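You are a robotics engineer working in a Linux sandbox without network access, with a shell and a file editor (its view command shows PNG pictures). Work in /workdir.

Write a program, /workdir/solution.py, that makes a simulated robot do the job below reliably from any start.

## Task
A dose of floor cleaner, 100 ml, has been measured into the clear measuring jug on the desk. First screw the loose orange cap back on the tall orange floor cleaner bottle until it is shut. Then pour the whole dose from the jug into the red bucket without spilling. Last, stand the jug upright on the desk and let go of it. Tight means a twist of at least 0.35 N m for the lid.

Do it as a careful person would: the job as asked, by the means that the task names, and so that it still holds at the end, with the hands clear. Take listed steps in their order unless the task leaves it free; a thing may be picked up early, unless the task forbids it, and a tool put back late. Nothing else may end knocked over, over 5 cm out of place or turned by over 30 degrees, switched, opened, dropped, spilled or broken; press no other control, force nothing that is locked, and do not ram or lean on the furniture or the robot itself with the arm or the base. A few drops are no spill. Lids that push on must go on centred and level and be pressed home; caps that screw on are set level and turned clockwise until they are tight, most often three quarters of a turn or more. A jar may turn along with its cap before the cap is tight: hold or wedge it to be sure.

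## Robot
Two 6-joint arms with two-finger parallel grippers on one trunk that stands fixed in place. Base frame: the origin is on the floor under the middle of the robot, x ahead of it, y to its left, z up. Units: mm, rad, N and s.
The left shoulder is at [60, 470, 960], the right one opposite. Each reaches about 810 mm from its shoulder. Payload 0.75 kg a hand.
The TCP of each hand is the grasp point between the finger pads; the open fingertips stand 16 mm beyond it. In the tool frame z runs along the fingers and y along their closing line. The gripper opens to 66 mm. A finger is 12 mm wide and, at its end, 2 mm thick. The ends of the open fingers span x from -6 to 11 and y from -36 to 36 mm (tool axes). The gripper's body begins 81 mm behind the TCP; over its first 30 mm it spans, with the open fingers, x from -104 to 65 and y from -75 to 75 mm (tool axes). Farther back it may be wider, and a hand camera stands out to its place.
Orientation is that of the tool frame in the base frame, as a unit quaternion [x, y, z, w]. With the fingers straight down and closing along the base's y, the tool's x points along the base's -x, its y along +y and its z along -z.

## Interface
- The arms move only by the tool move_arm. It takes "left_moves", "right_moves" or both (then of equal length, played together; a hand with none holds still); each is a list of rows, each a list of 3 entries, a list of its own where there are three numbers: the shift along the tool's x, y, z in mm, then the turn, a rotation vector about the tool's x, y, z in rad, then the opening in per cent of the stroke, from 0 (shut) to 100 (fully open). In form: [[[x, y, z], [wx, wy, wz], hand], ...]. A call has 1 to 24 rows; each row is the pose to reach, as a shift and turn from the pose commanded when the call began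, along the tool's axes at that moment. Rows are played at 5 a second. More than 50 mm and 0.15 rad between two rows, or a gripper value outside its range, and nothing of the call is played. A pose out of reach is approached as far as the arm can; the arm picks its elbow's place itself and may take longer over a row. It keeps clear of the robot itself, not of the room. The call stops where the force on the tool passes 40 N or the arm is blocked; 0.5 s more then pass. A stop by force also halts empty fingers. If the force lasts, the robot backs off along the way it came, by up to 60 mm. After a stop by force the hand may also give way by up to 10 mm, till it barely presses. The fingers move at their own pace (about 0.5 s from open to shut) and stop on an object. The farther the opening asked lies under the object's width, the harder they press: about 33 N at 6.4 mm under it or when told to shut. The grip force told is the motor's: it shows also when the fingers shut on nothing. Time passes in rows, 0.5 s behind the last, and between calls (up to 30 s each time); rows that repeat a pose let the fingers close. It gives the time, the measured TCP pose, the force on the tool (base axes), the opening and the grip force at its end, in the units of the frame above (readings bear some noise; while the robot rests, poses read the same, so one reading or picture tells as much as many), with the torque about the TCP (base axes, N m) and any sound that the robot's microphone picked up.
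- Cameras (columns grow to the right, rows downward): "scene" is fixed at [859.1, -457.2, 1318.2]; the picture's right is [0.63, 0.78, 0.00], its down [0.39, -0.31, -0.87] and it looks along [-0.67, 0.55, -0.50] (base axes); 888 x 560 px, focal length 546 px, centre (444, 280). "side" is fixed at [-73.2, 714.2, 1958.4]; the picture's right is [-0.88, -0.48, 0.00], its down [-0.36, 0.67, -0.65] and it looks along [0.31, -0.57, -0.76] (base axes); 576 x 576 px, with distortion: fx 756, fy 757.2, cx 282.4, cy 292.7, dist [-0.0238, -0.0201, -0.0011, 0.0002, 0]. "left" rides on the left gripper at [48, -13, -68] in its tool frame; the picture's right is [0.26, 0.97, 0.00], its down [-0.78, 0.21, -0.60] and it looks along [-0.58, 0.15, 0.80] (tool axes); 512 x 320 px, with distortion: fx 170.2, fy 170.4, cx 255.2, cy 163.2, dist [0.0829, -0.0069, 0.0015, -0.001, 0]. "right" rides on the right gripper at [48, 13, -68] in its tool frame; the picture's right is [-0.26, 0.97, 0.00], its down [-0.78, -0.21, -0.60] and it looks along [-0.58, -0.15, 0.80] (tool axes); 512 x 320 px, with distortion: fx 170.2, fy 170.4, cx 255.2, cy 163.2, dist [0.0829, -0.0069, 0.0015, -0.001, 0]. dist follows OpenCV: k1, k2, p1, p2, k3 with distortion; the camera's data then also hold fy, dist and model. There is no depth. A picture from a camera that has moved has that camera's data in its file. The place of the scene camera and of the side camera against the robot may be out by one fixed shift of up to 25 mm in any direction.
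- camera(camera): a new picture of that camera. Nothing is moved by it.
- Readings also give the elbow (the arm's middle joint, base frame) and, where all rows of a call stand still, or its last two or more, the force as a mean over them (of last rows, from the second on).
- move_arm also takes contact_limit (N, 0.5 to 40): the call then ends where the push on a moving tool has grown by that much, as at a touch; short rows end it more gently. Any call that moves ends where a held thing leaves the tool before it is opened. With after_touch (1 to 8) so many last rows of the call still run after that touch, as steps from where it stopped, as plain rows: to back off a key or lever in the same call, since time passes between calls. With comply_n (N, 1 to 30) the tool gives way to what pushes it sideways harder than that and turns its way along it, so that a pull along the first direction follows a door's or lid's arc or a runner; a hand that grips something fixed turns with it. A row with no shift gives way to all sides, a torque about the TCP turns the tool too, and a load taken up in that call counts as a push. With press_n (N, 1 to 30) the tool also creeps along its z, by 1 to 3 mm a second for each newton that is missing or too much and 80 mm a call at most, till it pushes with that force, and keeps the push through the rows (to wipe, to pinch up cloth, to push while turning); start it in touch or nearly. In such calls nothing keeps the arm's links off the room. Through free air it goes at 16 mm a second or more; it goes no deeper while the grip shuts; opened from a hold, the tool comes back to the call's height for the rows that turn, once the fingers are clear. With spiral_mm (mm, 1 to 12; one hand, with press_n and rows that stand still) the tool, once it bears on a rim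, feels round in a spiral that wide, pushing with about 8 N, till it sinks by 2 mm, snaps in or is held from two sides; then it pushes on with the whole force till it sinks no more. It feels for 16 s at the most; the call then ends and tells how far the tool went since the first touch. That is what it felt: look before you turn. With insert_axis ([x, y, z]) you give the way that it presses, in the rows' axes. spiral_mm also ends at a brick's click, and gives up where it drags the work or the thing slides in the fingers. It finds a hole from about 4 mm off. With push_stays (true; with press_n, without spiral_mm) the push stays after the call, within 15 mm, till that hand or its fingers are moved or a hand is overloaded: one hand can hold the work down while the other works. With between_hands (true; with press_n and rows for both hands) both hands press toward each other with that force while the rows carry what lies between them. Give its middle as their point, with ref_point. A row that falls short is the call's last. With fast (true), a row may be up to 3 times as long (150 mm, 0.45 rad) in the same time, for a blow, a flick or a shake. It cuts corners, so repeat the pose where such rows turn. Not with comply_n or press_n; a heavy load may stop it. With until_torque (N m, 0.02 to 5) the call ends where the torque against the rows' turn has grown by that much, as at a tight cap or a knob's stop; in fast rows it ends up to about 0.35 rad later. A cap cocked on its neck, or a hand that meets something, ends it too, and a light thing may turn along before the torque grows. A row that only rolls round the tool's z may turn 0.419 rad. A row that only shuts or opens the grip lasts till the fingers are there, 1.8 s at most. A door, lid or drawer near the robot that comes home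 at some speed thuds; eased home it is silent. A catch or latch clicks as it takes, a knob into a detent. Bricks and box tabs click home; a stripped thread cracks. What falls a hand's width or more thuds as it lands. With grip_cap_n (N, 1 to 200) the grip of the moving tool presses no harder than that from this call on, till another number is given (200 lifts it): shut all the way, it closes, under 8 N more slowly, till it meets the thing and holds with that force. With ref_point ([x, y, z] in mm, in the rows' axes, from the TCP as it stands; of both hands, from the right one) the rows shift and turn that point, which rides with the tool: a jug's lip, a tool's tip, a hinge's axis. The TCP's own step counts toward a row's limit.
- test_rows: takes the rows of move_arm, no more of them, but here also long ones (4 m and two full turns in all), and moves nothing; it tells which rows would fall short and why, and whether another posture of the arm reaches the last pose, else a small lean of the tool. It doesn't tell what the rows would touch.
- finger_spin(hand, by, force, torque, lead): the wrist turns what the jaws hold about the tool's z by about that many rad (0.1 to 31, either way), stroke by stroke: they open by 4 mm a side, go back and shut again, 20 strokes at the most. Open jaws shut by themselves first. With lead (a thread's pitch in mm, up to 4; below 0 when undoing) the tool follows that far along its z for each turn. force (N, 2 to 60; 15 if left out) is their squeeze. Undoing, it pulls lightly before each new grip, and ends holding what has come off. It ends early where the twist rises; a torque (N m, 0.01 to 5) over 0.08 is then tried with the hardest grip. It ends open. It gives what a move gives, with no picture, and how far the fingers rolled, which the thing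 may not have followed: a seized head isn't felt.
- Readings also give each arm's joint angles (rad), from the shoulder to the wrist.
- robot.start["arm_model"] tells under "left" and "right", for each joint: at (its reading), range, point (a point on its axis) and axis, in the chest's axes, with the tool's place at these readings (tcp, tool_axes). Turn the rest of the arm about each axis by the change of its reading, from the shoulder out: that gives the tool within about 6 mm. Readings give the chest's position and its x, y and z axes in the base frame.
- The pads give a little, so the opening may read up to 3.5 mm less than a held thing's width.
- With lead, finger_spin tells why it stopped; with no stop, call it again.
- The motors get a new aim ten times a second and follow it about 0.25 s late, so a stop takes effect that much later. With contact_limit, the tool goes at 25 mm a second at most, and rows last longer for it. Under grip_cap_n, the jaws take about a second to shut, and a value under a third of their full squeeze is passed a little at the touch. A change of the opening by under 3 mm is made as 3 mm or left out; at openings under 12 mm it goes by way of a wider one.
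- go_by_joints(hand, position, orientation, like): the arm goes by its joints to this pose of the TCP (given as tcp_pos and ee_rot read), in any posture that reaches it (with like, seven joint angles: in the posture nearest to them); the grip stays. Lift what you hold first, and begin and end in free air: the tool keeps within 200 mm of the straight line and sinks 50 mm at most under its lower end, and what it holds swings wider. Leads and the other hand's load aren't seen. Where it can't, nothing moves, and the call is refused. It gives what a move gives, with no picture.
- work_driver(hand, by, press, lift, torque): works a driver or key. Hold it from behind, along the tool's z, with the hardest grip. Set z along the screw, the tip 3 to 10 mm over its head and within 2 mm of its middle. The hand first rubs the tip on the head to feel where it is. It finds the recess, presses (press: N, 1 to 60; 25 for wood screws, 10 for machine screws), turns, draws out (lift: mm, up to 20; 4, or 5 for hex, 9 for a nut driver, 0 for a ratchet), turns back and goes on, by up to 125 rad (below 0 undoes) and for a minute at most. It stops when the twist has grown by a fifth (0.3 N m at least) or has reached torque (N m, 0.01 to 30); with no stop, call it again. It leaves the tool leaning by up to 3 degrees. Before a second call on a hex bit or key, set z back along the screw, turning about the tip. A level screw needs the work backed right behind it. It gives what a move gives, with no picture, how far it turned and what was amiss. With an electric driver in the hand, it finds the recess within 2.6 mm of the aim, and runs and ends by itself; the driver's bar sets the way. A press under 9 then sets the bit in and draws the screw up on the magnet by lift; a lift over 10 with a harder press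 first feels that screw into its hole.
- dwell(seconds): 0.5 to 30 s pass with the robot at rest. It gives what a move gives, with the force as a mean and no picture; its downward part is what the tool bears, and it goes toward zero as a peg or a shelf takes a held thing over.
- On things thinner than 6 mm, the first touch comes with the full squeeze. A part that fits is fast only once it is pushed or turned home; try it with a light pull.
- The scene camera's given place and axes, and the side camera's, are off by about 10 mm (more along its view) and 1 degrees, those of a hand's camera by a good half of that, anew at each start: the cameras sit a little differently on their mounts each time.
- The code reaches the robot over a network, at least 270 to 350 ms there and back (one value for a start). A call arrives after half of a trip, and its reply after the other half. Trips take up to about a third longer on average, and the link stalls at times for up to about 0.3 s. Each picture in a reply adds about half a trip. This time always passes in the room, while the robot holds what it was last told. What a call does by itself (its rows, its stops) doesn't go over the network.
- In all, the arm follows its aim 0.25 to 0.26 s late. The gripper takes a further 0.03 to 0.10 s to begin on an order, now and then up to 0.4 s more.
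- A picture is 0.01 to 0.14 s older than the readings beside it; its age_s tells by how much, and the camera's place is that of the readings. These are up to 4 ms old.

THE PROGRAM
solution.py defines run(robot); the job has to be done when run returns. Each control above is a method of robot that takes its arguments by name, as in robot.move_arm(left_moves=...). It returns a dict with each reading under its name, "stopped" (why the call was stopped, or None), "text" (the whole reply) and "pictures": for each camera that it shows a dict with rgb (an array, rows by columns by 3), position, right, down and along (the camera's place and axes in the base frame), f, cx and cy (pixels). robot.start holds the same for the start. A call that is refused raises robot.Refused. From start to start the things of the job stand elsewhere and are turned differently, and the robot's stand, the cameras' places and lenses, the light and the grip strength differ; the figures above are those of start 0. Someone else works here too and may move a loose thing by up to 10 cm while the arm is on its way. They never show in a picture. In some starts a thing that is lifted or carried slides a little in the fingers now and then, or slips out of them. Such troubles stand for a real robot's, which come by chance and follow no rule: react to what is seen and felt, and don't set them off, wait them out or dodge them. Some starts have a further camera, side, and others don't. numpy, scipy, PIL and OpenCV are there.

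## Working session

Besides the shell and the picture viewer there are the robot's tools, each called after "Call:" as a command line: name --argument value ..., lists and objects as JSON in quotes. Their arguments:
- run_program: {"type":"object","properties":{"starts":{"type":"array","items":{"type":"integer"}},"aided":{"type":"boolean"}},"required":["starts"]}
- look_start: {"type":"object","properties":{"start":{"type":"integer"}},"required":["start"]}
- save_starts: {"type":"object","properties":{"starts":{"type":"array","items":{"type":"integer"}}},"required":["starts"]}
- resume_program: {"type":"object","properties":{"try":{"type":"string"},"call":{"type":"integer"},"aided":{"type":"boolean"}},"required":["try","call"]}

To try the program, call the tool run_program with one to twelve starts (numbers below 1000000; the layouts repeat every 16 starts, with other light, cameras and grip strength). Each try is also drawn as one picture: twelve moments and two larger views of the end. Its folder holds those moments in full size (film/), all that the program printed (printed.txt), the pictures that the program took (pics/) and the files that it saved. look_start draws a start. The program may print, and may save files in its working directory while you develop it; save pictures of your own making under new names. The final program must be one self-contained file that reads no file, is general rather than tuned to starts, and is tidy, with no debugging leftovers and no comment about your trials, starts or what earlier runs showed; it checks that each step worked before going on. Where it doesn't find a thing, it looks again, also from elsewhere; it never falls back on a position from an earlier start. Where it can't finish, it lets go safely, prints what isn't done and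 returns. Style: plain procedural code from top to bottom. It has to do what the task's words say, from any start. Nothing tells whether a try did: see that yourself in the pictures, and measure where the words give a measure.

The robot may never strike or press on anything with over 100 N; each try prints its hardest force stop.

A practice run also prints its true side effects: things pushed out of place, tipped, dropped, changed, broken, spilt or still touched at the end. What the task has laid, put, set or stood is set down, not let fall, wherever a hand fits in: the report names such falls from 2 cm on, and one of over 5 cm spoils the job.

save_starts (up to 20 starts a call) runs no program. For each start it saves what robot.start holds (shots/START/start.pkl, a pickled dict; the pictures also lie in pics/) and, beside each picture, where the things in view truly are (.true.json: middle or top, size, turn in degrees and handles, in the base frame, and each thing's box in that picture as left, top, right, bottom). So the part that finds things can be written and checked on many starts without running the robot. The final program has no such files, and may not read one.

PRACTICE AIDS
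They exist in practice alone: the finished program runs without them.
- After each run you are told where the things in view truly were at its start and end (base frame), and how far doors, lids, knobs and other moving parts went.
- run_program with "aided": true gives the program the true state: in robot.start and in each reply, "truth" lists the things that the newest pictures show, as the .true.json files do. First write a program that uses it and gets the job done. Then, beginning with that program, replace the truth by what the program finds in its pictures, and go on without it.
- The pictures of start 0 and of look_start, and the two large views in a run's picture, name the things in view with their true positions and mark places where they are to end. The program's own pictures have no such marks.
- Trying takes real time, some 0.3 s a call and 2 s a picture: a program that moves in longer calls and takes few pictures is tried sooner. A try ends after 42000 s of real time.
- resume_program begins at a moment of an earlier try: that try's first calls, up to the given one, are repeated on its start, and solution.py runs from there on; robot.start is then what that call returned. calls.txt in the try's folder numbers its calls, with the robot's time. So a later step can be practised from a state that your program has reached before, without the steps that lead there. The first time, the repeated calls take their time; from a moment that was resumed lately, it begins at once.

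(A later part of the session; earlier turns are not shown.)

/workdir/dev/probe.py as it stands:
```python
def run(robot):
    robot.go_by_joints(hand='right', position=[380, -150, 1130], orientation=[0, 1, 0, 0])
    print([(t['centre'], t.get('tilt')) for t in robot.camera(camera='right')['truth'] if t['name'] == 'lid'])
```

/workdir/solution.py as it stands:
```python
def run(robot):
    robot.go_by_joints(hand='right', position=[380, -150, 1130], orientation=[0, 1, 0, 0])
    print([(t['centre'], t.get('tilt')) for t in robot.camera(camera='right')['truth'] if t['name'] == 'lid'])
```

View /workdir/dev/v.png

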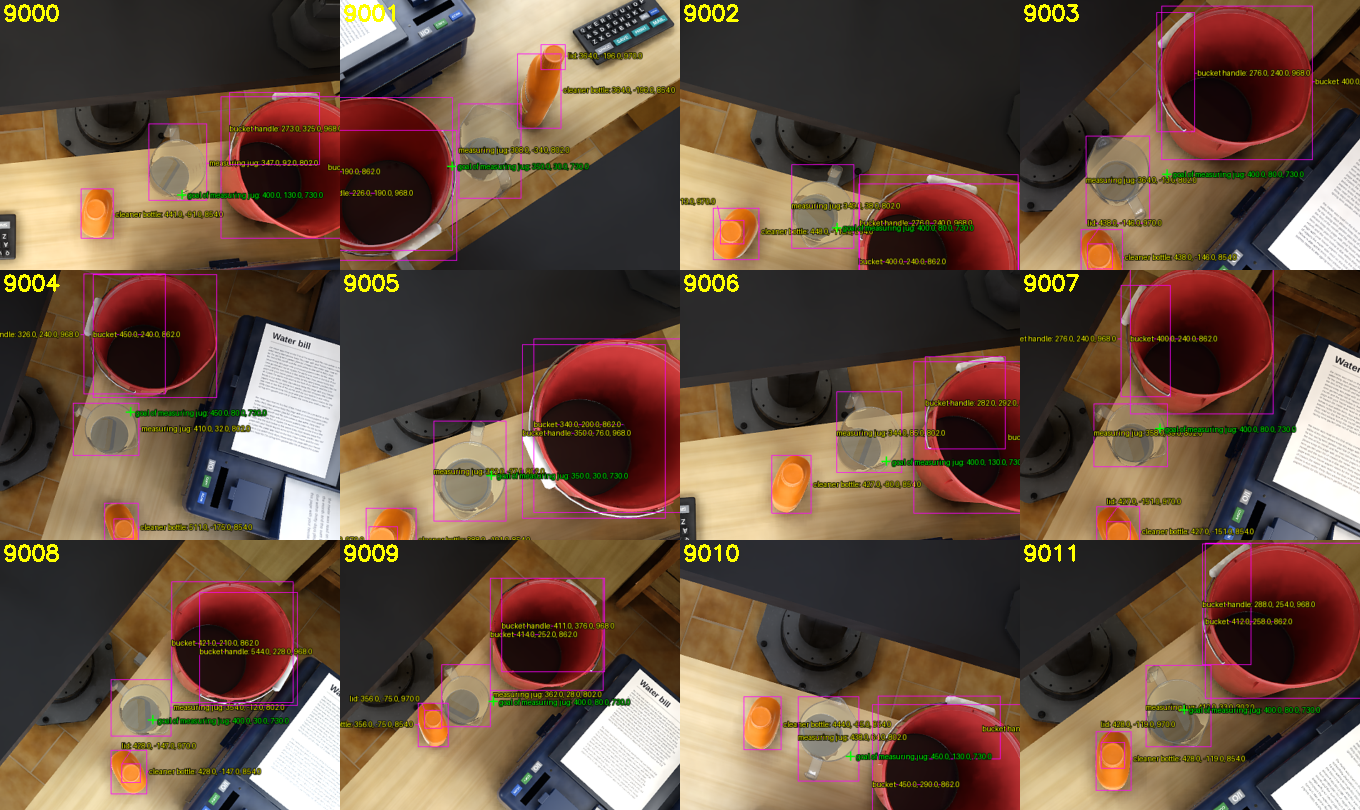

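Call:
resume_program --try "059_start9000" --call 268 --aided true

```text
start 9000: the program ran to its end; ended at 496 s after 2 calls; force stops 0; side effects: none; picture: runs/060_start9000/film.png
truly, at the start (base frame, mm): cleaner bottle middle [438.0, -85.0, 854.0], turned -111.0 degrees; measuring jug middle [345.0, 90.0, 802.0], turned 180.0 degrees; bucket middle [396.0, 310.0, 862.0], turned -97.0 degrees; office desk top [400.0, 130.0, 730.0], turned -90.0 degrees; bucket handle middle [273.0, 325.0, 968.0], turned to 93.0 degrees (shut 93.0, open -93.0); keyboard mail key middle [428.0, -476.0, 746.0], slid to -0.0 (shut 0.0, open 2.0); keyboard print key middle [431.0, -424.0, 746.0], slid to -0.0 (shut 0.0, open 2.0); printer power key middle [607.0, 60.0, 922.0], slid to -0.0 (shut 0.0, open 2.0); keyboard enter key middle [453.0, -484.0, 746.0], slid to -0.0 (shut 0.0, open 2.0); keyboard back key middle [455.0, -456.0, 746.0], slid to -0.0 (shut 0.0, open 2.0); keyboard m key middle [457.0, -427.0, 746.0], slid to -0.0 (shut 0.0, open 2.0); keyboard save key middle [435.0, -372.0, 746.0], slid to -0.0 (shut 0.0, open 2.0); keyboard n key middle [458.0, -408.0, 746.0], slid to -0.0 (shut 0.0, open 2.0); keyboard l key middle [474.0, -462.0, 746.0], slid to -0.0 (shut 0.0, open 2.0); printer copy key middle [607.0, 24.0, 922.0], slid to -0.0 (shut 0.0, open 2.0); keyboard k key middle [475.0, -443.0, 746.0], slid to -0.0 (shut 0.0, open 2.0)
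truly, at the end (base frame, mm): cleaner bottle middle [441.0, -91.0, 854.0], turned 163.0 degrees; measuring jug middle [347.0, 92.0, 802.0], turned 177.0 degrees; bucket middle [396.0, 310.0, 862.0], turned -97.0 degrees; office desk top [400.0, 130.0, 730.0], turned -90.0 degrees; lid middle [441.0, -91.0, 970.0], turned -37.0 degrees; bucket handle middle [273.0, 325.0, 968.0], turned to 93.0 degrees (shut 93.0, open -93.0); printer scan key middle [607.0, -12.0, 922.0], slid to -0.0 (shut 0.0, open 2.0); printer copy key middle [607.0, 24.0, 922.0], slid to -0.0 (shut 0.0, open 2.0); printer power key middle [607.0, 60.0, 922.0], slid to -0.0 (shut 0.0, open 2.0); ink hatch middle [696.0, 15.0, 936.0], turned to -0.0 degrees (shut 0.0, open 95.0); keyboard space key middle [438.0, -320.0, 746.0], slid to -0.0 (shut 0.0, open 2.0); keyboard z key middle [465.0, -313.0, 746.0], slid to -0.0 (shut 0.0, open 2.0); keyboard a key middle [484.0, -310.0, 746.0], slid to -0.0 (shut 0.0, open 2.0); keyboard x key middle [464.0, -332.0, 746.0], slid to -0.0 (shut 0.0, open 2.0); keyboard q key middle [504.0, -308.0, 746.0], slid to -0.0 (shut 0.0, open 2.0); keyboard s key middle [483.0, -329.0, 746.0], slid to -0.0 (shut 0.0, open 2.0)
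truly, parts that move: bucket handle turns from 93 (shut) to -93 (open) degrees: 93 at the start, 93 to 93 on the way, 93 at the end; keyboard mail key slides from 0 (shut) to 2 (open) mm: -0 at the start, -0 to -0 on the way, -0 at the end; keyboard print key slides from 0 (shut) to 2 (open) mm: -0 at the start, -0 to -0 on the way, -0 at the end; printer power key slides from 0 (shut) to 2 (open) mm: -0 at the start, -0 to -0 on the way, -0 at the end; keyboard enter key slides from 0 (shut) to 2 (open) mm: -0 at the start, -0 to -0 on the way, -0 at the end; keyboard back key slides from 0 (shut) to 2 (open) mm: -0 at the start, -0 to -0 on the way, -0 at the end; keyboard m key slides from 0 (shut) to 2 (open) mm: -0 at the start, -0 to -0 on the way, -0 at the end; keyboard save key slides from 0 (shut) to 2 (open) mm: -0 at the start, -0 to -0 on the way, -0 at the end
[([441.0, -91.0, 970.0], 0)]
```

Call:
resume_program --try "059_start9006" --call 264 --aided true

```text
start 9006: the program ran to its end; ended at 506 s after 2 calls; force stops 0; side effects: none; picture: runs/061_start9006/film.png
truly, at the start (base frame, mm): cleaner bottle middle [447.0, -66.0, 854.0], turned 139.0 degrees; measuring jug middle [345.0, 90.0, 802.0], turned 180.0 degrees; bucket middle [406.0, 298.0, 862.0], turned -87.0 degrees; office desk top [400.0, 130.0, 730.0], turned -90.0 degrees; bucket handle middle [282.0, 292.0, 968.0], turned to 93.0 degrees (shut 93.0, open -93.0); keyboard mail key middle [428.0, -476.0, 746.0], slid to -0.0 (shut 0.0, open 2.0); keyboard print key middle [431.0, -424.0, 746.0], slid to -0.0 (shut 0.0, open 2.0); keyboard enter key middle [453.0, -484.0, 746.0], slid to -0.0 (shut 0.0, open 2.0); keyboard back key middle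 [455.0, -456.0, 746.0], slid to -0.0 (shut 0.0, open 2.0); keyboard m key middle [457.0, -427.0, 746.0], slid to -0.0 (shut 0.0, open 2.0); keyboard save key middle [435.0, -372.0, 746.0], slid to -0.0 (shut 0.0, open 2.0); keyboard n key middle [458.0, -408.0, 746.0], slid to -0.0 (shut 0.0, open 2.0); keyboard l key middle [474.0, -462.0, 746.0], slid to -0.0 (shut 0.0, open 2.0); keyboard k key middle [475.0, -443.0, 746.0], slid to -0.0 (shut 0.0, open 2.0); printer power key middle [607.0, 60.0, 922.0], slid to -0.0 (shut 0.0, open 2.0); keyboard b key middle [460.0, -389.0, 746.0], slid to -0.0 (shut 0.0, open 2.0)
truly, at the end (base frame, mm): cleaner bottle middle [427.0, -80.0, 854.0], turned 149.0 degrees; measuring jug middle [344.0, 85.0, 802.0], turned -173.0 degrees; bucket middle [406.0, 298.0, 862.0], turned -87.0 degrees; office desk top [400.0, 130.0, 730.0], turned -90.0 degrees; lid middle [427.0, -80.0, 970.0], turned -51.0 degrees; bucket handle middle [282.0, 292.0, 968.0], turned to 93.0 degrees (shut 93.0, open -93.0); printer scan key middle [607.0, -12.0, 922.0], slid to -0.0 (shut 0.0, open 2.0); printer copy key middle [607.0, 24.0, 922.0], slid to -0.0 (shut 0.0, open 2.0); printer power key middle [607.0, 60.0, 922.0], slid to -0.0 (shut 0.0, open 2.0); ink hatch middle [696.0, 15.0, 936.0], turned to -0.0 degrees (shut 0.0, open 95.0); keyboard space key middle [438.0, -320.0, 746.0], slid to -0.0 (shut 0.0, open 2.0); keyboard z key middle [465.0, -313.0, 746.0], slid to -0.0 (shut 0.0, open 2.0); keyboard a key middle [484.0, -310.0, 746.0], slid to -0.0 (shut 0.0, open 2.0); keyboard x key middle [464.0, -332.0, 746.0], slid to -0.0 (shut 0.0, open 2.0); keyboard q key middle [504.0, -308.0, 746.0], slid to -0.0 (shut 0.0, open 2.0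); keyboard s key middle [483.0, -329.0, 746.0], slid to -0.0 (shut 0.0, open 2.0)
truly, parts that move: bucket handle turns from 93 (shut) to -93 (open) degrees: 93 at the start, 93 to 93 on the way, 93 at the end; keyboard mail key slides from 0 (shut) to 2 (open) mm: -0 at the start, -0 to -0 on the way, -0 at the end; keyboard print key slides from 0 (shut) to 2 (open) mm: -0 at the start, -0 to -0 on the way, -0 at the end; keyboard enter key slides from 0 (shut) to 2 (open) mm: -0 at the start, -0 to -0 on the way, -0 at the end; keyboard back key slides from 0 (shut) to 2 (open) mm: -0 at the start, -0 to -0 on the way, -0 at the end; keyboard m key slides from 0 (shut) to 2 (open) mm: -0 at the start, -0 to -0 on the way, -0 at the end; keyboard save key slides from 0 (shut) to 2 (open) mm: -0 at the start, -0 to -0 on the way, -0 at the end; keyboard n key slides from 0 (shut) to 2 (open) mm: -0 at the start, -0 to -0 on the way, -0 at the end
[([427.0, -80.0, 970.0], 0)]
```

Call:
resume_program --try "059_start9010" --call 279 --aided true

```text
start 9010: the program ran to its end; ended at 508 s after 2 calls; force stops 0; side effects: none; picture: runs/062_start9010/film.png
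truly, at the start (base frame, mm): cleaner bottle middle [465.0, -48.0, 854.0], turned 180.0 degrees; measuring jug middle [429.0, 66.0, 802.0], turned 4.0 degrees; bucket middle [450.0, 290.0, 862.0], turned -90.0 degrees; office desk top [450.0, 130.0, 730.0], turned -90.0 degrees; bucket handle middle [326.0, 290.0, 968.0], turned to 93.0 degrees (shut 93.0, open -93.0); keyboard mail key middle [478.0, -476.0, 746.0], slid to -0.0 (shut 0.0, open 2.0)
truly, at the end (base frame, mm): cleaner bottle middle [444.0, -65.0, 854.0], turned 178.0 degrees; measuring jug middle [438.0, 64.0, 802.0], turned -3.0 degrees; bucket middle [450.0, 290.0, 862.0], turned -90.0 degrees; office desk top [450.0, 130.0, 730.0], turned -90.0 degrees; lid middle [444.0, -65.0, 970.0], turned 30.0 degrees; bucket handle middle [326.0, 290.0, 968.0], turned to 93.0 degrees (shut 93.0, open -93.0); printer scan key middle [657.0, -12.0, 922.0], slid to -0.0 (shut 0.0, open 2.0); printer copy key middle [657.0, 24.0, 922.0], slid to -0.0 (shut 0.0, open 2.0); printer power key middle [657.0, 60.0, 922.0], slid to -0.0 (shut 0.0, open 2.0); keyboard space key middle [488.0, -320.0, 746.0], slid to -0.0 (shut 0.0, open 2.0); keyboard z key middle [515.0, -313.0, 746.0], slid to -0.0 (shut 0.0, open 2.0); keyboard a key middle [534.0, -310.0, 746.0], slid to -0.0 (shut 0.0, open 2.0); keyboard x key middle [514.0, -332.0, 746.0], slid to -0.0 (shut 0.0, open 2.0); ink hatch middle [746.0, 15.0, 936.0], turned to -0.0 degrees (shut 0.0, open 95.0); keyboard q key middle [554.0, -308.0, 746.0], slid to -0.0 (shut 0.0, open 2.0); keyboard s key middle [533.0, -329.0, 746.0], slid to -0.0 (shut 0.0, open 2.0)
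truly, parts that move: bucket handle turns from 93 (shut) to -93 (open) degrees: 93 at the start, 93 to 93 on the way, 93 at the end; keyboard mail key slides from 0 (shut) to 2 (open) mm: -0 at the start, -0 to -0 on the way, -0 at the end; printer scan key slides from 0 (shut) to 2 (open) mm: -0 at the start, -0 to -0 on the way, -0 at the end; printer copy key slides from 0 (shut) to 2 (open) mm: -0 at the start, -0 to -0 on the way, -0 at the end; keyboard space key slides from 0 (shut) to 2 (open) mm: -0 at the start, -0 to -0 on the way, -0 at the end; printer power key slides from 0 (shut) to 2 (open) mm: -0 at the start, -0 to -0 on the way, -0 at the end; ink hatch turns from 0 (shut) to 95 (open) degrees: -0 at the start, -0 to -0 on the way, -0 at the end; keyboard z key slides from 0 (shut) to 2 (open) mm: -0 at the start, -0 to -0 on the way, -0 at the end
[([444.0, -65.0, 970.0], 0)]
```

```bash
cd /workdir && cp dev/solution_final4.py solution.py && cmp solution.py runs/059_start9000/solution.py && echo restored; sed -n 1,22p solution.py; grep -nE "open\(|pickle|truth|import " solution.py; grep -n "^TWIST\|TWIST *=\|TWIST," solution.py
```

```text
restored
"""Screw the cap on the cleaner bottle, pour the jug into the bucket and stand the jug back on the desk.

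Lengths are in mm and angles in rad. A pose is a pair (position, rotation matrix) in the base frame.
"""
from itertools import product
from operator import itemgetter

import cv2
import numpy as np
from scipy.linalg import block_diag
from scipy.spatial.distance import cdist
from scipy.spatial.transform import Rotation

UP = np.array([0.0, 0.0, 1.0])


class Failed(Exception):
    """A step went wrong in a way that it cannot put right by itself."""


# ---------------------------------------------------------------- small geometry

5:from itertools import product
6:from operator import itemgetter
8:import cv2
9:import numpy as np
10:from scipy.linalg import block_diag
11:from scipy.spatial.distance import cdist
12:from scipy.spatial.transform import Rotation
553:OPEN, JUG_OPENING, STROKE, TWIST = 66.0, 34.0, 2.4, 0.55
```

```bash
cd /workdir && cmp solution.py dev/solution_final4.py && echo "final4 in place"
```

```text
final4 in place
```

Call:
run_program --starts '[9012,9013,9014,9015]'

```text
start 9012: the program ran to its end; ended at 531 s after 277 calls; force stops 1, the hardest at 40 N; side effects: none; picture: runs/063_start9012/film.png
truly, at the start (base frame, mm): cleaner bottle middle [487.0, -86.0, 854.0], turned -52.0 degrees; measuring jug middle [395.0, 90.0, 802.0], turned 180.0 degrees; bucket middle [450.0, 290.0, 862.0], turned -90.0 degrees; office desk top [450.0, 130.0, 730.0], turned -90.0 degrees; bucket handle middle [326.0, 290.0, 968.0], turned to 93.0 degrees (shut 93.0, open -93.0); keyboard mail key middle [478.0, -476.0, 746.0], slid to -0.0 (shut 0.0, open 2.0)
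truly, at the end (base frame, mm): cleaner bottle middle [470.0, -104.0, 854.0], turned -41.0 degrees; measuring jug middle [400.0, 87.0, 802.0], turned 175.0 degrees; bucket middle [450.0, 290.0, 862.0], turned -90.0 degrees; office desk top [450.0, 130.0, 730.0], turned -90.0 degrees; bucket handle middle [326.0, 290.0, 968.0], turned to 93.0 degrees (shut 93.0, open -93.0)
truly, parts that move: bucket handle turns from 93 (shut) to -93 (open) degrees: 93 at the start, 93 to 93 on the way, 93 at the end; keyboard mail key slides from 0 (shut) to 2 (open) mm: -0 at the start, -0 to -0 on the way, -0 at the end; printer scan key slides from 0 (shut) to 2 (open) mm: -0 at the start, -0 to -0 on the way, -0 at the end; keyboard space key slides from 0 (shut) to 2 (open) mm: -0 at the start, -0 to -0 on the way, -0 at the end; printer copy key slides from 0 (shut) to 2 (open) mm: -0 at the start, -0 to -0 on the way, -0 at the end; keyboard z key slides from 0 (shut) to 2 (open) mm: -0 at the start, -0 to -0 on the way, -0 at the end; keyboard x key slides from 0 (shut) to 2 (open) mm: -0 at the start, -0 to -0 on the way, -0 at the end; keyboard a key slides from 0 (shut) to 2 (open) mm: -0 at the start, -0 to -0 on the way, -0 at the end
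The cap is tight, the dose is in the bucket and the jug stands on the desk.

start 9013: the program ran to its end; ended at 438 s after 235 calls; force stops 0; side effects: none; picture: runs/063_start9013/film.png
truly, at the start (base frame, mm): cleaner bottle middle [423.0, -118.0, 854.0], turned -34.0 degrees; measuring jug middle [471.0, 32.0, 802.0], turned -7.0 degrees; bucket middle [398.0, 248.0, 862.0], turned -179.0 degrees; office desk top [400.0, 80.0, 730.0], turned -90.0 degrees; bucket handle middle [396.0, 372.0, 968.0], turned to 93.0 degrees (shut 93.0, open -93.0); keyboard print key middle [431.0, -474.0, 746.0], slid to -0.0 (shut 0.0, open 2.0); keyboard mail key middle [428.0, -526.0, 746.0], slid to -0.0 (shut 0.0, open 2.0); keyboard save key middle [435.0, -422.0, 746.0], slid to -0.0 (shut 0.0, open 2.0); keyboard m key middle [457.0, -477.0, 746.0], slid to -0.0 (shut 0.0, open 2.0); keyboard n key middle [458.0, -458.0, 746.0], slid to -0.0 (shut 0.0, open 2.0); keyboard back key middle [455.0, -506.0, 746.0], slid to -0.0 (shut 0.0, open 2.0); keyboard b key middle [460.0, -439.0, 746.0], slid to -0.0 (shut 0.0, open 2.0); keyboard enter key middle [453.0, -534.0, 746.0], slid to -0.0 (shut 0.0, open 2.0); keyboard v key middle [461.0, -420.0, 746.0], slid to -0.0 (shut 0.0, open 2.0); keyboard space key middle [438.0, -370.0, 746.0], slid to -0.0 (shut 0.0, open 2.0); keyboard c key middle [462.0, -401.0, 746.0], slid to -0.0 (shut 0.0, open 2.0)
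truly, at the end (base frame, mm): cleaner bottle middle [423.0, -115.0, 854.0], turned -42.0 degrees; measuring jug middle [482.0, 22.0, 802.0], turned -14.0 degrees; bucket middle [398.0, 248.0, 862.0], turned -179.0 degrees; office desk top [400.0, 80.0, 730.0], turned -90.0 degrees; bucket handle middle [396.0, 372.0, 968.0], turned to 93.0 degrees (shut 93.0, open -93.0); lid middle [423.0, -115.0, 970.0], turned 163.0 degrees
truly, parts that move: bucket handle turns from 93 (shut) to -93 (open) degrees: 93 at the start, 93 to 93 on the way, 93 at the end; keyboard print key slides from 0 (shut) to 2 (open) mm: -0 at the start, -0 to -0 on the way, -0 at the end; keyboard mail key slides from 0 (shut) to 2 (open) mm: -0 at the start, -0 to -0 on the way, -0 at the end; keyboard save key slides from 0 (shut) to 2 (open) mm: -0 at the start, -0 to -0 on the way, -0 at the end; keyboard m key slides from 0 (shut) to 2 (open) mm: -0 at the start, -0 to -0 on the way, -0 at the end; keyboard n key slides from 0 (shut) to 2 (open) mm: -0 at the start, -0 to -0 on the way, -0 at the end; keyboard back key slides from 0 (shut) to 2 (open) mm: -0 at the start, -0 to -0 on the way, -0 at the end; keyboard b key slides from 0 (shut) to 2 (open) mm: -0 at the start, -0 to -0 on the way, -0 at the end
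The cap is tight, the dose is in the bucket and the jug stands on the desk.

start 9014: the program ran to its end; ended at 635 s after 335 calls; force stops 0; side effects: none; picture: runs/063_start9014/film.png
truly, at the start (base frame, mm): cleaner bottle middle [424.0, -141.0, 854.0], turned -47.0 degrees; measuring jug middle [302.0, -101.0, 802.0], turned -180.0 degrees; bucket middle [372.0, 221.0, 862.0], turned 180.0 degrees; office desk top [350.0, 30.0, 730.0], turned -90.0 degrees; bucket handle middle [373.0, 345.0, 968.0], turned to 93.0 degrees (shut 93.0, open -93.0); keyboard save key middle [385.0, -472.0, 746.0], slid to -0.0 (shut 0.0, open 2.0); keyboard print key middle [381.0, -524.0, 746.0], slid to -0.0 (shut 0.0, open 2.0); keyboard space key middle [388.0, -420.0, 746.0], slid to -0.0 (shut 0.0, open 2.0); keyboard v key middle [411.0, -470.0, 746.0], slid to -0.0 (shut 0.0, open 2.0); keyboard b key middle [410.0, -489.0, 746.0], slid to -0.0 (shut 0.0, open 2.0); keyboard c key middle [412.0, -451.0, 746.0], slid to -0.0 (shut 0.0, open 2.0); keyboard n key middle [408.0, -508.0, 746.0], slid to -0.0 (shut 0.0, open 2.0); keyboard x key middle [414.0, -432.0, 746.0], slid to -0.0 (shut 0.0, open 2.0); keyboard m key middle [407.0, -527.0, 746.0], slid to -0.0 (shut 0.0, open 2.0); keyboard z key middle [415.0, -413.0, 746.0], slid to -0.0 (shut 0.0, open 2.0); keyboard g key middle [429.0, -486.0, 746.0], slid to -0.0 (shut 0.0, open 2.0)
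truly, at the end (base frame, mm): cleaner bottle middle [423.0, -139.0, 854.0], turned -15.0 degrees; measuring jug middle [314.0, -10.0, 802.0], turned -175.0 degrees; bucket middle [372.0, 221.0, 862.0], turned 180.0 degrees; office desk top [350.0, 30.0, 730.0], turned -90.0 degrees; bucket handle middle [373.0, 345.0, 968.0], turned to 93.0 degrees (shut 93.0, open -93.0); lid middle [423.0, -139.0, 970.0], turned -99.0 degrees; keyboard save key middle [385.0, -472.0, 746.0], slid to -0.0 (shut 0.0, open 2.0); keyboard space key middle [388.0, -420.0, 746.0], slid to -0.0 (shut 0.0, open 2.0)
truly, parts that move: bucket handle turns from 93 (shut) to -93 (open) degrees: 93 at the start, 93 to 93 on the way, 93 at the end; keyboard save key slides from 0 (shut) to 2 (open) mm: -0 at the start, -0 to -0 on the way, -0 at the end; keyboard print key slides from 0 (shut) to 2 (open) mm: -0 at the start, -0 to -0 on the way, -0 at the end; keyboard space key slides from 0 (shut) to 2 (open) mm: -0 at the start, -0 to -0 on the way, -0 at the end; keyboard v key slides from 0 (shut) to 2 (open) mm: -0 at the start, -0 to -0 on the way, -0 at the end; keyboard b key slides from 0 (shut) to 2 (open) mm: -0 at the start, -0 to -0 on the way, -0 at the end; keyboard c key slides from 0 (shut) to 2 (open) mm: -0 at the start, -0 to -0 on the way, -0 at the end; keyboard n key slides from 0 (shut) to 2 (open) mm: -0 at the start, -0 to -0 on the way, -0 at the end
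The cap is tight, the dose is in the bucket and the jug stands on the desk.

start 9015: the program ran to its end; ended at 437 s after 233 calls; force stops 0; side effects: none; picture: runs/063_start9015/film.png
truly, at the start (base frame, mm): cleaner bottle middle [442.0, -78.0, 854.0], turned -29.0 degrees; measuring jug middle [379.0, 69.0, 802.0], turned 9.0 degrees; bucket middle [400.0, 290.0, 862.0], turned -90.0 degrees; office desk top [400.0, 130.0, 730.0], turned -90.0 degrees; bucket handle middle [276.0, 290.0, 968.0], turned to 93.0 degrees (shut 93.0, open -93.0); keyboard mail key middle [428.0, -476.0, 746.0], slid to -0.0 (shut 0.0, open 2.0); keyboard print key middle [431.0, -424.0, 746.0], slid to -0.0 (shut 0.0, open 2.0); keyboard enter key middle [453.0, -484.0, 746.0], slid to -0.0 (shut 0.0, open 2.0); keyboard back key middle [455.0, -456.0, 746.0], slid to -0.0 (shut 0.0, open 2.0); keyboard m key middle [457.0, -427.0, 746.0], slid to -0.0 (shut 0.0, open 2.0); keyboard save key middle [435.0, -372.0, 746.0], slid to -0.0 (shut 0.0, open 2.0); keyboard n key middle [458.0, -408.0, 746.0], slid to -0.0 (shut 0.0, open 2.0); keyboard l key middle [474.0, -462.0, 746.0], slid to -0.0 (shut 0.0, open 2.0); keyboard k key middle [475.0, -443.0, 746.0], slid to -0.0 (shut 0.0, open 2.0); keyboard b key middle [460.0, -389.0, 746.0], slid to -0.0 (shut 0.0, open 2.0)
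truly, at the end (base frame, mm): cleaner bottle middle [440.0, -77.0, 854.0], turned -27.0 degrees; measuring jug middle [365.0, 43.0, 802.0], turned 32.0 degrees; bucket middle [400.0, 290.0, 862.0], turned -90.0 degrees; office desk top [400.0, 130.0, 730.0], turned -90.0 degrees; bucket handle middle [276.0, 290.0, 968.0], turned to 93.0 degrees (shut 93.0, open -93.0)
truly, parts that move: bucket handle turns from 93 (shut) to -93 (open) degrees: 93 at the start, 93 to 93 on the way, 93 at the end; keyboard mail key slides from 0 (shut) to 2 (open) mm: -0 at the start, -0 to -0 on the way, -0 at the end; keyboard print key slides from 0 (shut) to 2 (open) mm: -0 at the start, -0 to -0 on the way, -0 at the end; keyboard enter key slides from 0 (shut) to 2 (open) mm: -0 at the start, -0 to -0 on the way, -0 at the end; keyboard back key slides from 0 (shut) to 2 (open) mm: -0 at the start, -0 to -0 on the way, -0 at the end; keyboard m key slides from 0 (shut) to 2 (open) mm: -0 at the start, -0 to -0 on the way, -0 at the end; keyboard save key slides from 0 (shut) to 2 (open) mm: -0 at the start, -0 to -0 on the way, -0 at the end; keyboard n key slides from 0 (shut) to 2 (open) mm: -0 at the start, -0 to -0 on the way, -0 at the end
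The cap is tight, the dose is in the bucket and the jug stands on the desk.
```

```bash
cd /workdir && python3 - <<'EOF'
import cv2,numpy as np
ims=[]
for s in range(9012,9016):
    im=cv2.imread(f'runs/063_start{s}/film.png')[600:1000,0:640].copy(); cv2.putText(im,str(s),(3,20),0,.7,(0,255,255),2); ims.append(im)
cv2.imwrite('dev/v.png',np.vstack([np.hstack(ims[i:i+2]) for i in (0,2)]))
EOF
cp dev/probe.py solution.py
```

```text
(no output)
```

View /workdir/dev/v.png

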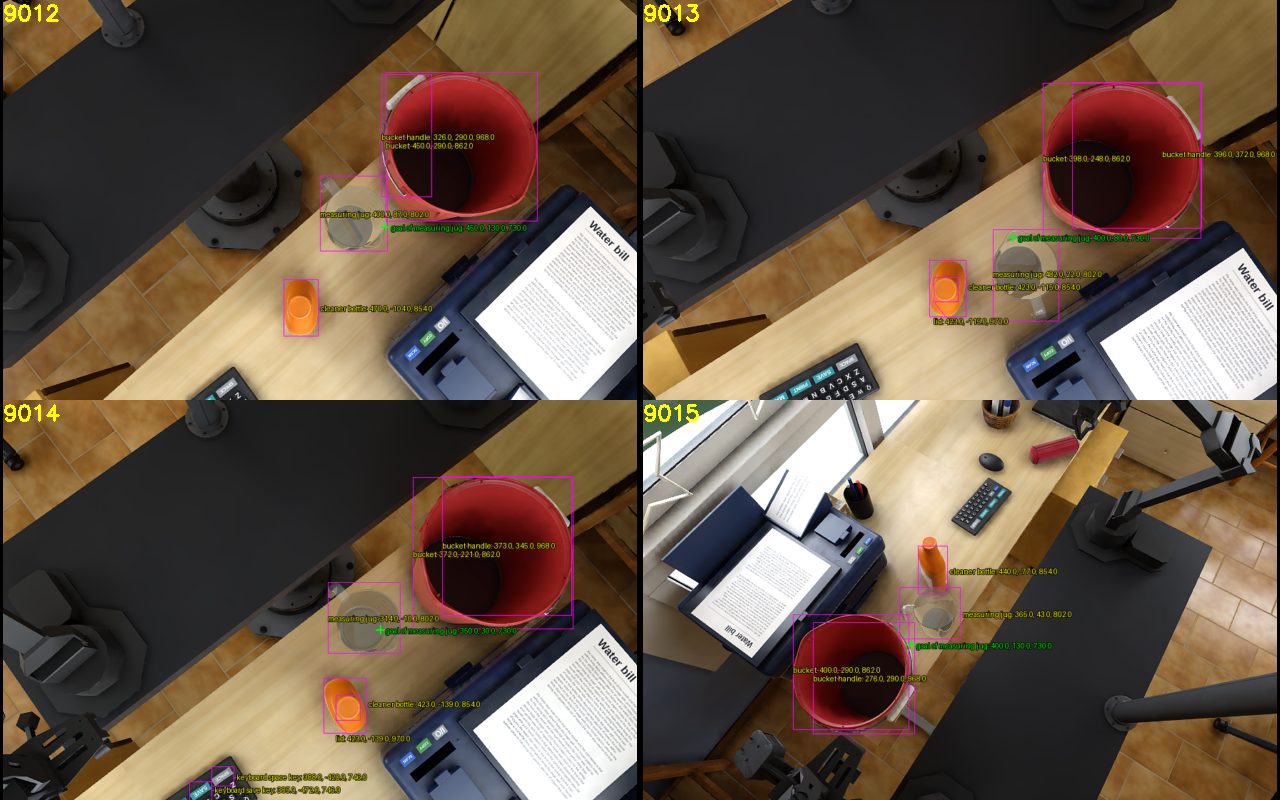

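Call:
resume_program --try "063_start9012" --call 277 --aided true

```text
start 9012: the program ran to its end; ended at 534 s after 2 calls; force stops 1, the hardest at 40 N; side effects: none; picture: runs/064_start9012/film.png
truly, at the start (base frame, mm): cleaner bottle middle [487.0, -86.0, 854.0], turned -52.0 degrees; measuring jug middle [395.0, 90.0, 802.0], turned 180.0 degrees; bucket middle [450.0, 290.0, 862.0], turned -90.0 degrees; office desk top [450.0, 130.0, 730.0], turned -90.0 degrees; bucket handle middle [326.0, 290.0, 968.0], turned to 93.0 degrees (shut 93.0, open -93.0); keyboard mail key middle [478.0, -476.0, 746.0], slid to -0.0 (shut 0.0, open 2.0)
truly, at the end (base frame, mm): cleaner bottle middle [470.0, -104.0, 854.0], turned -41.0 degrees; measuring jug middle [400.0, 87.0, 802.0], turned 175.0 degrees; bucket middle [450.0, 290.0, 862.0], turned -90.0 degrees; office desk top [450.0, 130.0, 730.0], turned -90.0 degrees; lid middle [470.0, -104.0, 970.0], turned 26.0 degrees; bucket handle middle [326.0, 290.0, 968.0], turned to 93.0 degrees (shut 93.0, open -93.0); printer scan key middle [657.0, -12.0, 922.0], slid to -0.0 (shut 0.0, open 2.0); printer copy key middle [657.0, 24.0, 922.0], slid to -0.0 (shut 0.0, open 2.0); printer power key middle [657.0, 60.0, 922.0], slid to -0.0 (shut 0.0, open 2.0); keyboard space key middle [488.0, -320.0, 746.0], slid to -0.0 (shut 0.0, open 2.0); keyboard z key middle [515.0, -313.0, 746.0], slid to -0.0 (shut 0.0, open 2.0); keyboard a key middle [534.0, -310.0, 746.0], slid to -0.0 (shut 0.0, open 2.0); keyboard x key middle [514.0, -332.0, 746.0], slid to -0.0 (shut 0.0, open 2.0); keyboard q key middle [554.0, -308.0, 746.0], slid to -0.0 (shut 0.0, open 2.0); ink hatch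 middle [746.0, 15.0, 936.0], turned to -0.0 degrees (shut 0.0, open 95.0); keyboard s key middle [533.0, -329.0, 746.0], slid to -0.0 (shut 0.0, open 2.0)
truly, parts that move: bucket handle turns from 93 (shut) to -93 (open) degrees: 93 at the start, 93 to 93 on the way, 93 at the end; keyboard mail key slides from 0 (shut) to 2 (open) mm: -0 at the start, -0 to -0 on the way, -0 at the end; printer scan key slides from 0 (shut) to 2 (open) mm: -0 at the start, -0 to -0 on the way, -0 at the end; keyboard space key slides from 0 (shut) to 2 (open) mm: -0 at the start, -0 to -0 on the way, -0 at the end; printer copy key slides from 0 (shut) to 2 (open) mm: -0 at the start, -0 to -0 on the way, -0 at the end; keyboard z key slides from 0 (shut) to 2 (open) mm: -0 at the start, -0 to -0 on the way, -0 at the end; keyboard x key slides from 0 (shut) to 2 (open) mm: -0 at the start, -0 to -0 on the way, -0 at the end; keyboard a key slides from 0 (shut) to 2 (open) mm: -0 at the start, -0 to -0 on the way, -0 at the end
[([470.0, -104.0, 970.0], 0)]
```

Call:
resume_program --try "063_start9015" --call 233 --aided true

```text
start 9015: the program ran to its end; ended at 440 s after 2 calls; force stops 0; side effects: none; picture: runs/065_start9015/film.png
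truly, at the start (base frame, mm): cleaner bottle middle [442.0, -78.0, 854.0], turned -29.0 degrees; measuring jug middle [379.0, 69.0, 802.0], turned 9.0 degrees; bucket middle [400.0, 290.0, 862.0], turned -90.0 degrees; office desk top [400.0, 130.0, 730.0], turned -90.0 degrees; bucket handle middle [276.0, 290.0, 968.0], turned to 93.0 degrees (shut 93.0, open -93.0); keyboard mail key middle [428.0, -476.0, 746.0], slid to -0.0 (shut 0.0, open 2.0); keyboard print key middle [431.0, -424.0, 746.0], slid to -0.0 (shut 0.0, open 2.0); keyboard enter key middle [453.0, -484.0, 746.0], slid to -0.0 (shut 0.0, open 2.0); keyboard back key middle [455.0, -456.0, 746.0], slid to -0.0 (shut 0.0, open 2.0); keyboard m key middle [457.0, -427.0, 746.0], slid to -0.0 (shut 0.0, open 2.0); keyboard save key middle [435.0, -372.0, 746.0], slid to -0.0 (shut 0.0, open 2.0); keyboard n key middle [458.0, -408.0, 746.0], slid to -0.0 (shut 0.0, open 2.0); keyboard l key middle [474.0, -462.0, 746.0], slid to -0.0 (shut 0.0, open 2.0); keyboard k key middle [475.0, -443.0, 746.0], slid to -0.0 (shut 0.0, open 2.0); keyboard b key middle [460.0, -389.0, 746.0], slid to -0.0 (shut 0.0, open 2.0)
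truly, at the end (base frame, mm): cleaner bottle middle [440.0, -77.0, 854.0], turned -27.0 degrees; measuring jug middle [365.0, 43.0, 802.0], turned 32.0 degrees; bucket middle [400.0, 290.0, 862.0], turned -90.0 degrees; office desk top [400.0, 130.0, 730.0], turned -90.0 degrees; lid middle [440.0, -77.0, 969.0], turned -38.0 degrees; bucket handle middle [276.0, 290.0, 968.0], turned to 93.0 degrees (shut 93.0, open -93.0); printer scan key middle [607.0, -12.0, 922.0], slid to -0.0 (shut 0.0, open 2.0); printer copy key middle [607.0, 24.0, 922.0], slid to -0.0 (shut 0.0, open 2.0); printer power key middle [607.0, 60.0, 922.0], slid to -0.0 (shut 0.0, open 2.0); ink hatch middle [696.0, 15.0, 936.0], turned to -0.0 degrees (shut 0.0, open 95.0); keyboard space key middle [438.0, -320.0, 746.0], slid to -0.0 (shut 0.0, open 2.0); keyboard z key middle [465.0, -313.0, 746.0], slid to -0.0 (shut 0.0, open 2.0); keyboard a key middle [484.0, -310.0, 746.0], slid to -0.0 (shut 0.0, open 2.0); keyboard x key middle [464.0, -332.0, 746.0], slid to -0.0 (shut 0.0, open 2.0); keyboard q key middle [504.0, -308.0, 746.0], slid to -0.0 (shut 0.0, open 2.0); keyboard s key middle [483.0, -329.0, 746.0], slid to -0.0 (shut 0.0, open 2.0)
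truly, parts that move: bucket handle turns from 93 (shut) to -93 (open) degrees: 93 at the start, 93 to 93 on the way, 93 at the end; keyboard mail key slides from 0 (shut) to 2 (open) mm: -0 at the start, -0 to -0 on the way, -0 at the end; keyboard print key slides from 0 (shut) to 2 (open) mm: -0 at the start, -0 to -0 on the way, -0 at the end; keyboard enter key slides from 0 (shut) to 2 (open) mm: -0 at the start, -0 to -0 on the way, -0 at the end; keyboard back key slides from 0 (shut) to 2 (open) mm: -0 at the start, -0 to -0 on the way, -0 at the end; keyboard m key slides from 0 (shut) to 2 (open) mm: -0 at the start, -0 to -0 on the way, -0 at the end; keyboard save key slides from 0 (shut) to 2 (open) mm: -0 at the start, -0 to -0 on the way, -0 at the end; keyboard n key slides from 0 (shut) to 2 (open) mm: -0 at the start, -0 to -0 on the way, -0 at the end
[([440.0, -77.0, 969.0], 0)]
```

```bash
cd /workdir && cp dev/solution_final4.py solution.py && cmp solution.py runs/063_start9015/solution.py && echo "restored: identical to the tested program"; wc -l solution.py
```

```text
restored: identical to the tested program
1577 solution.py
```

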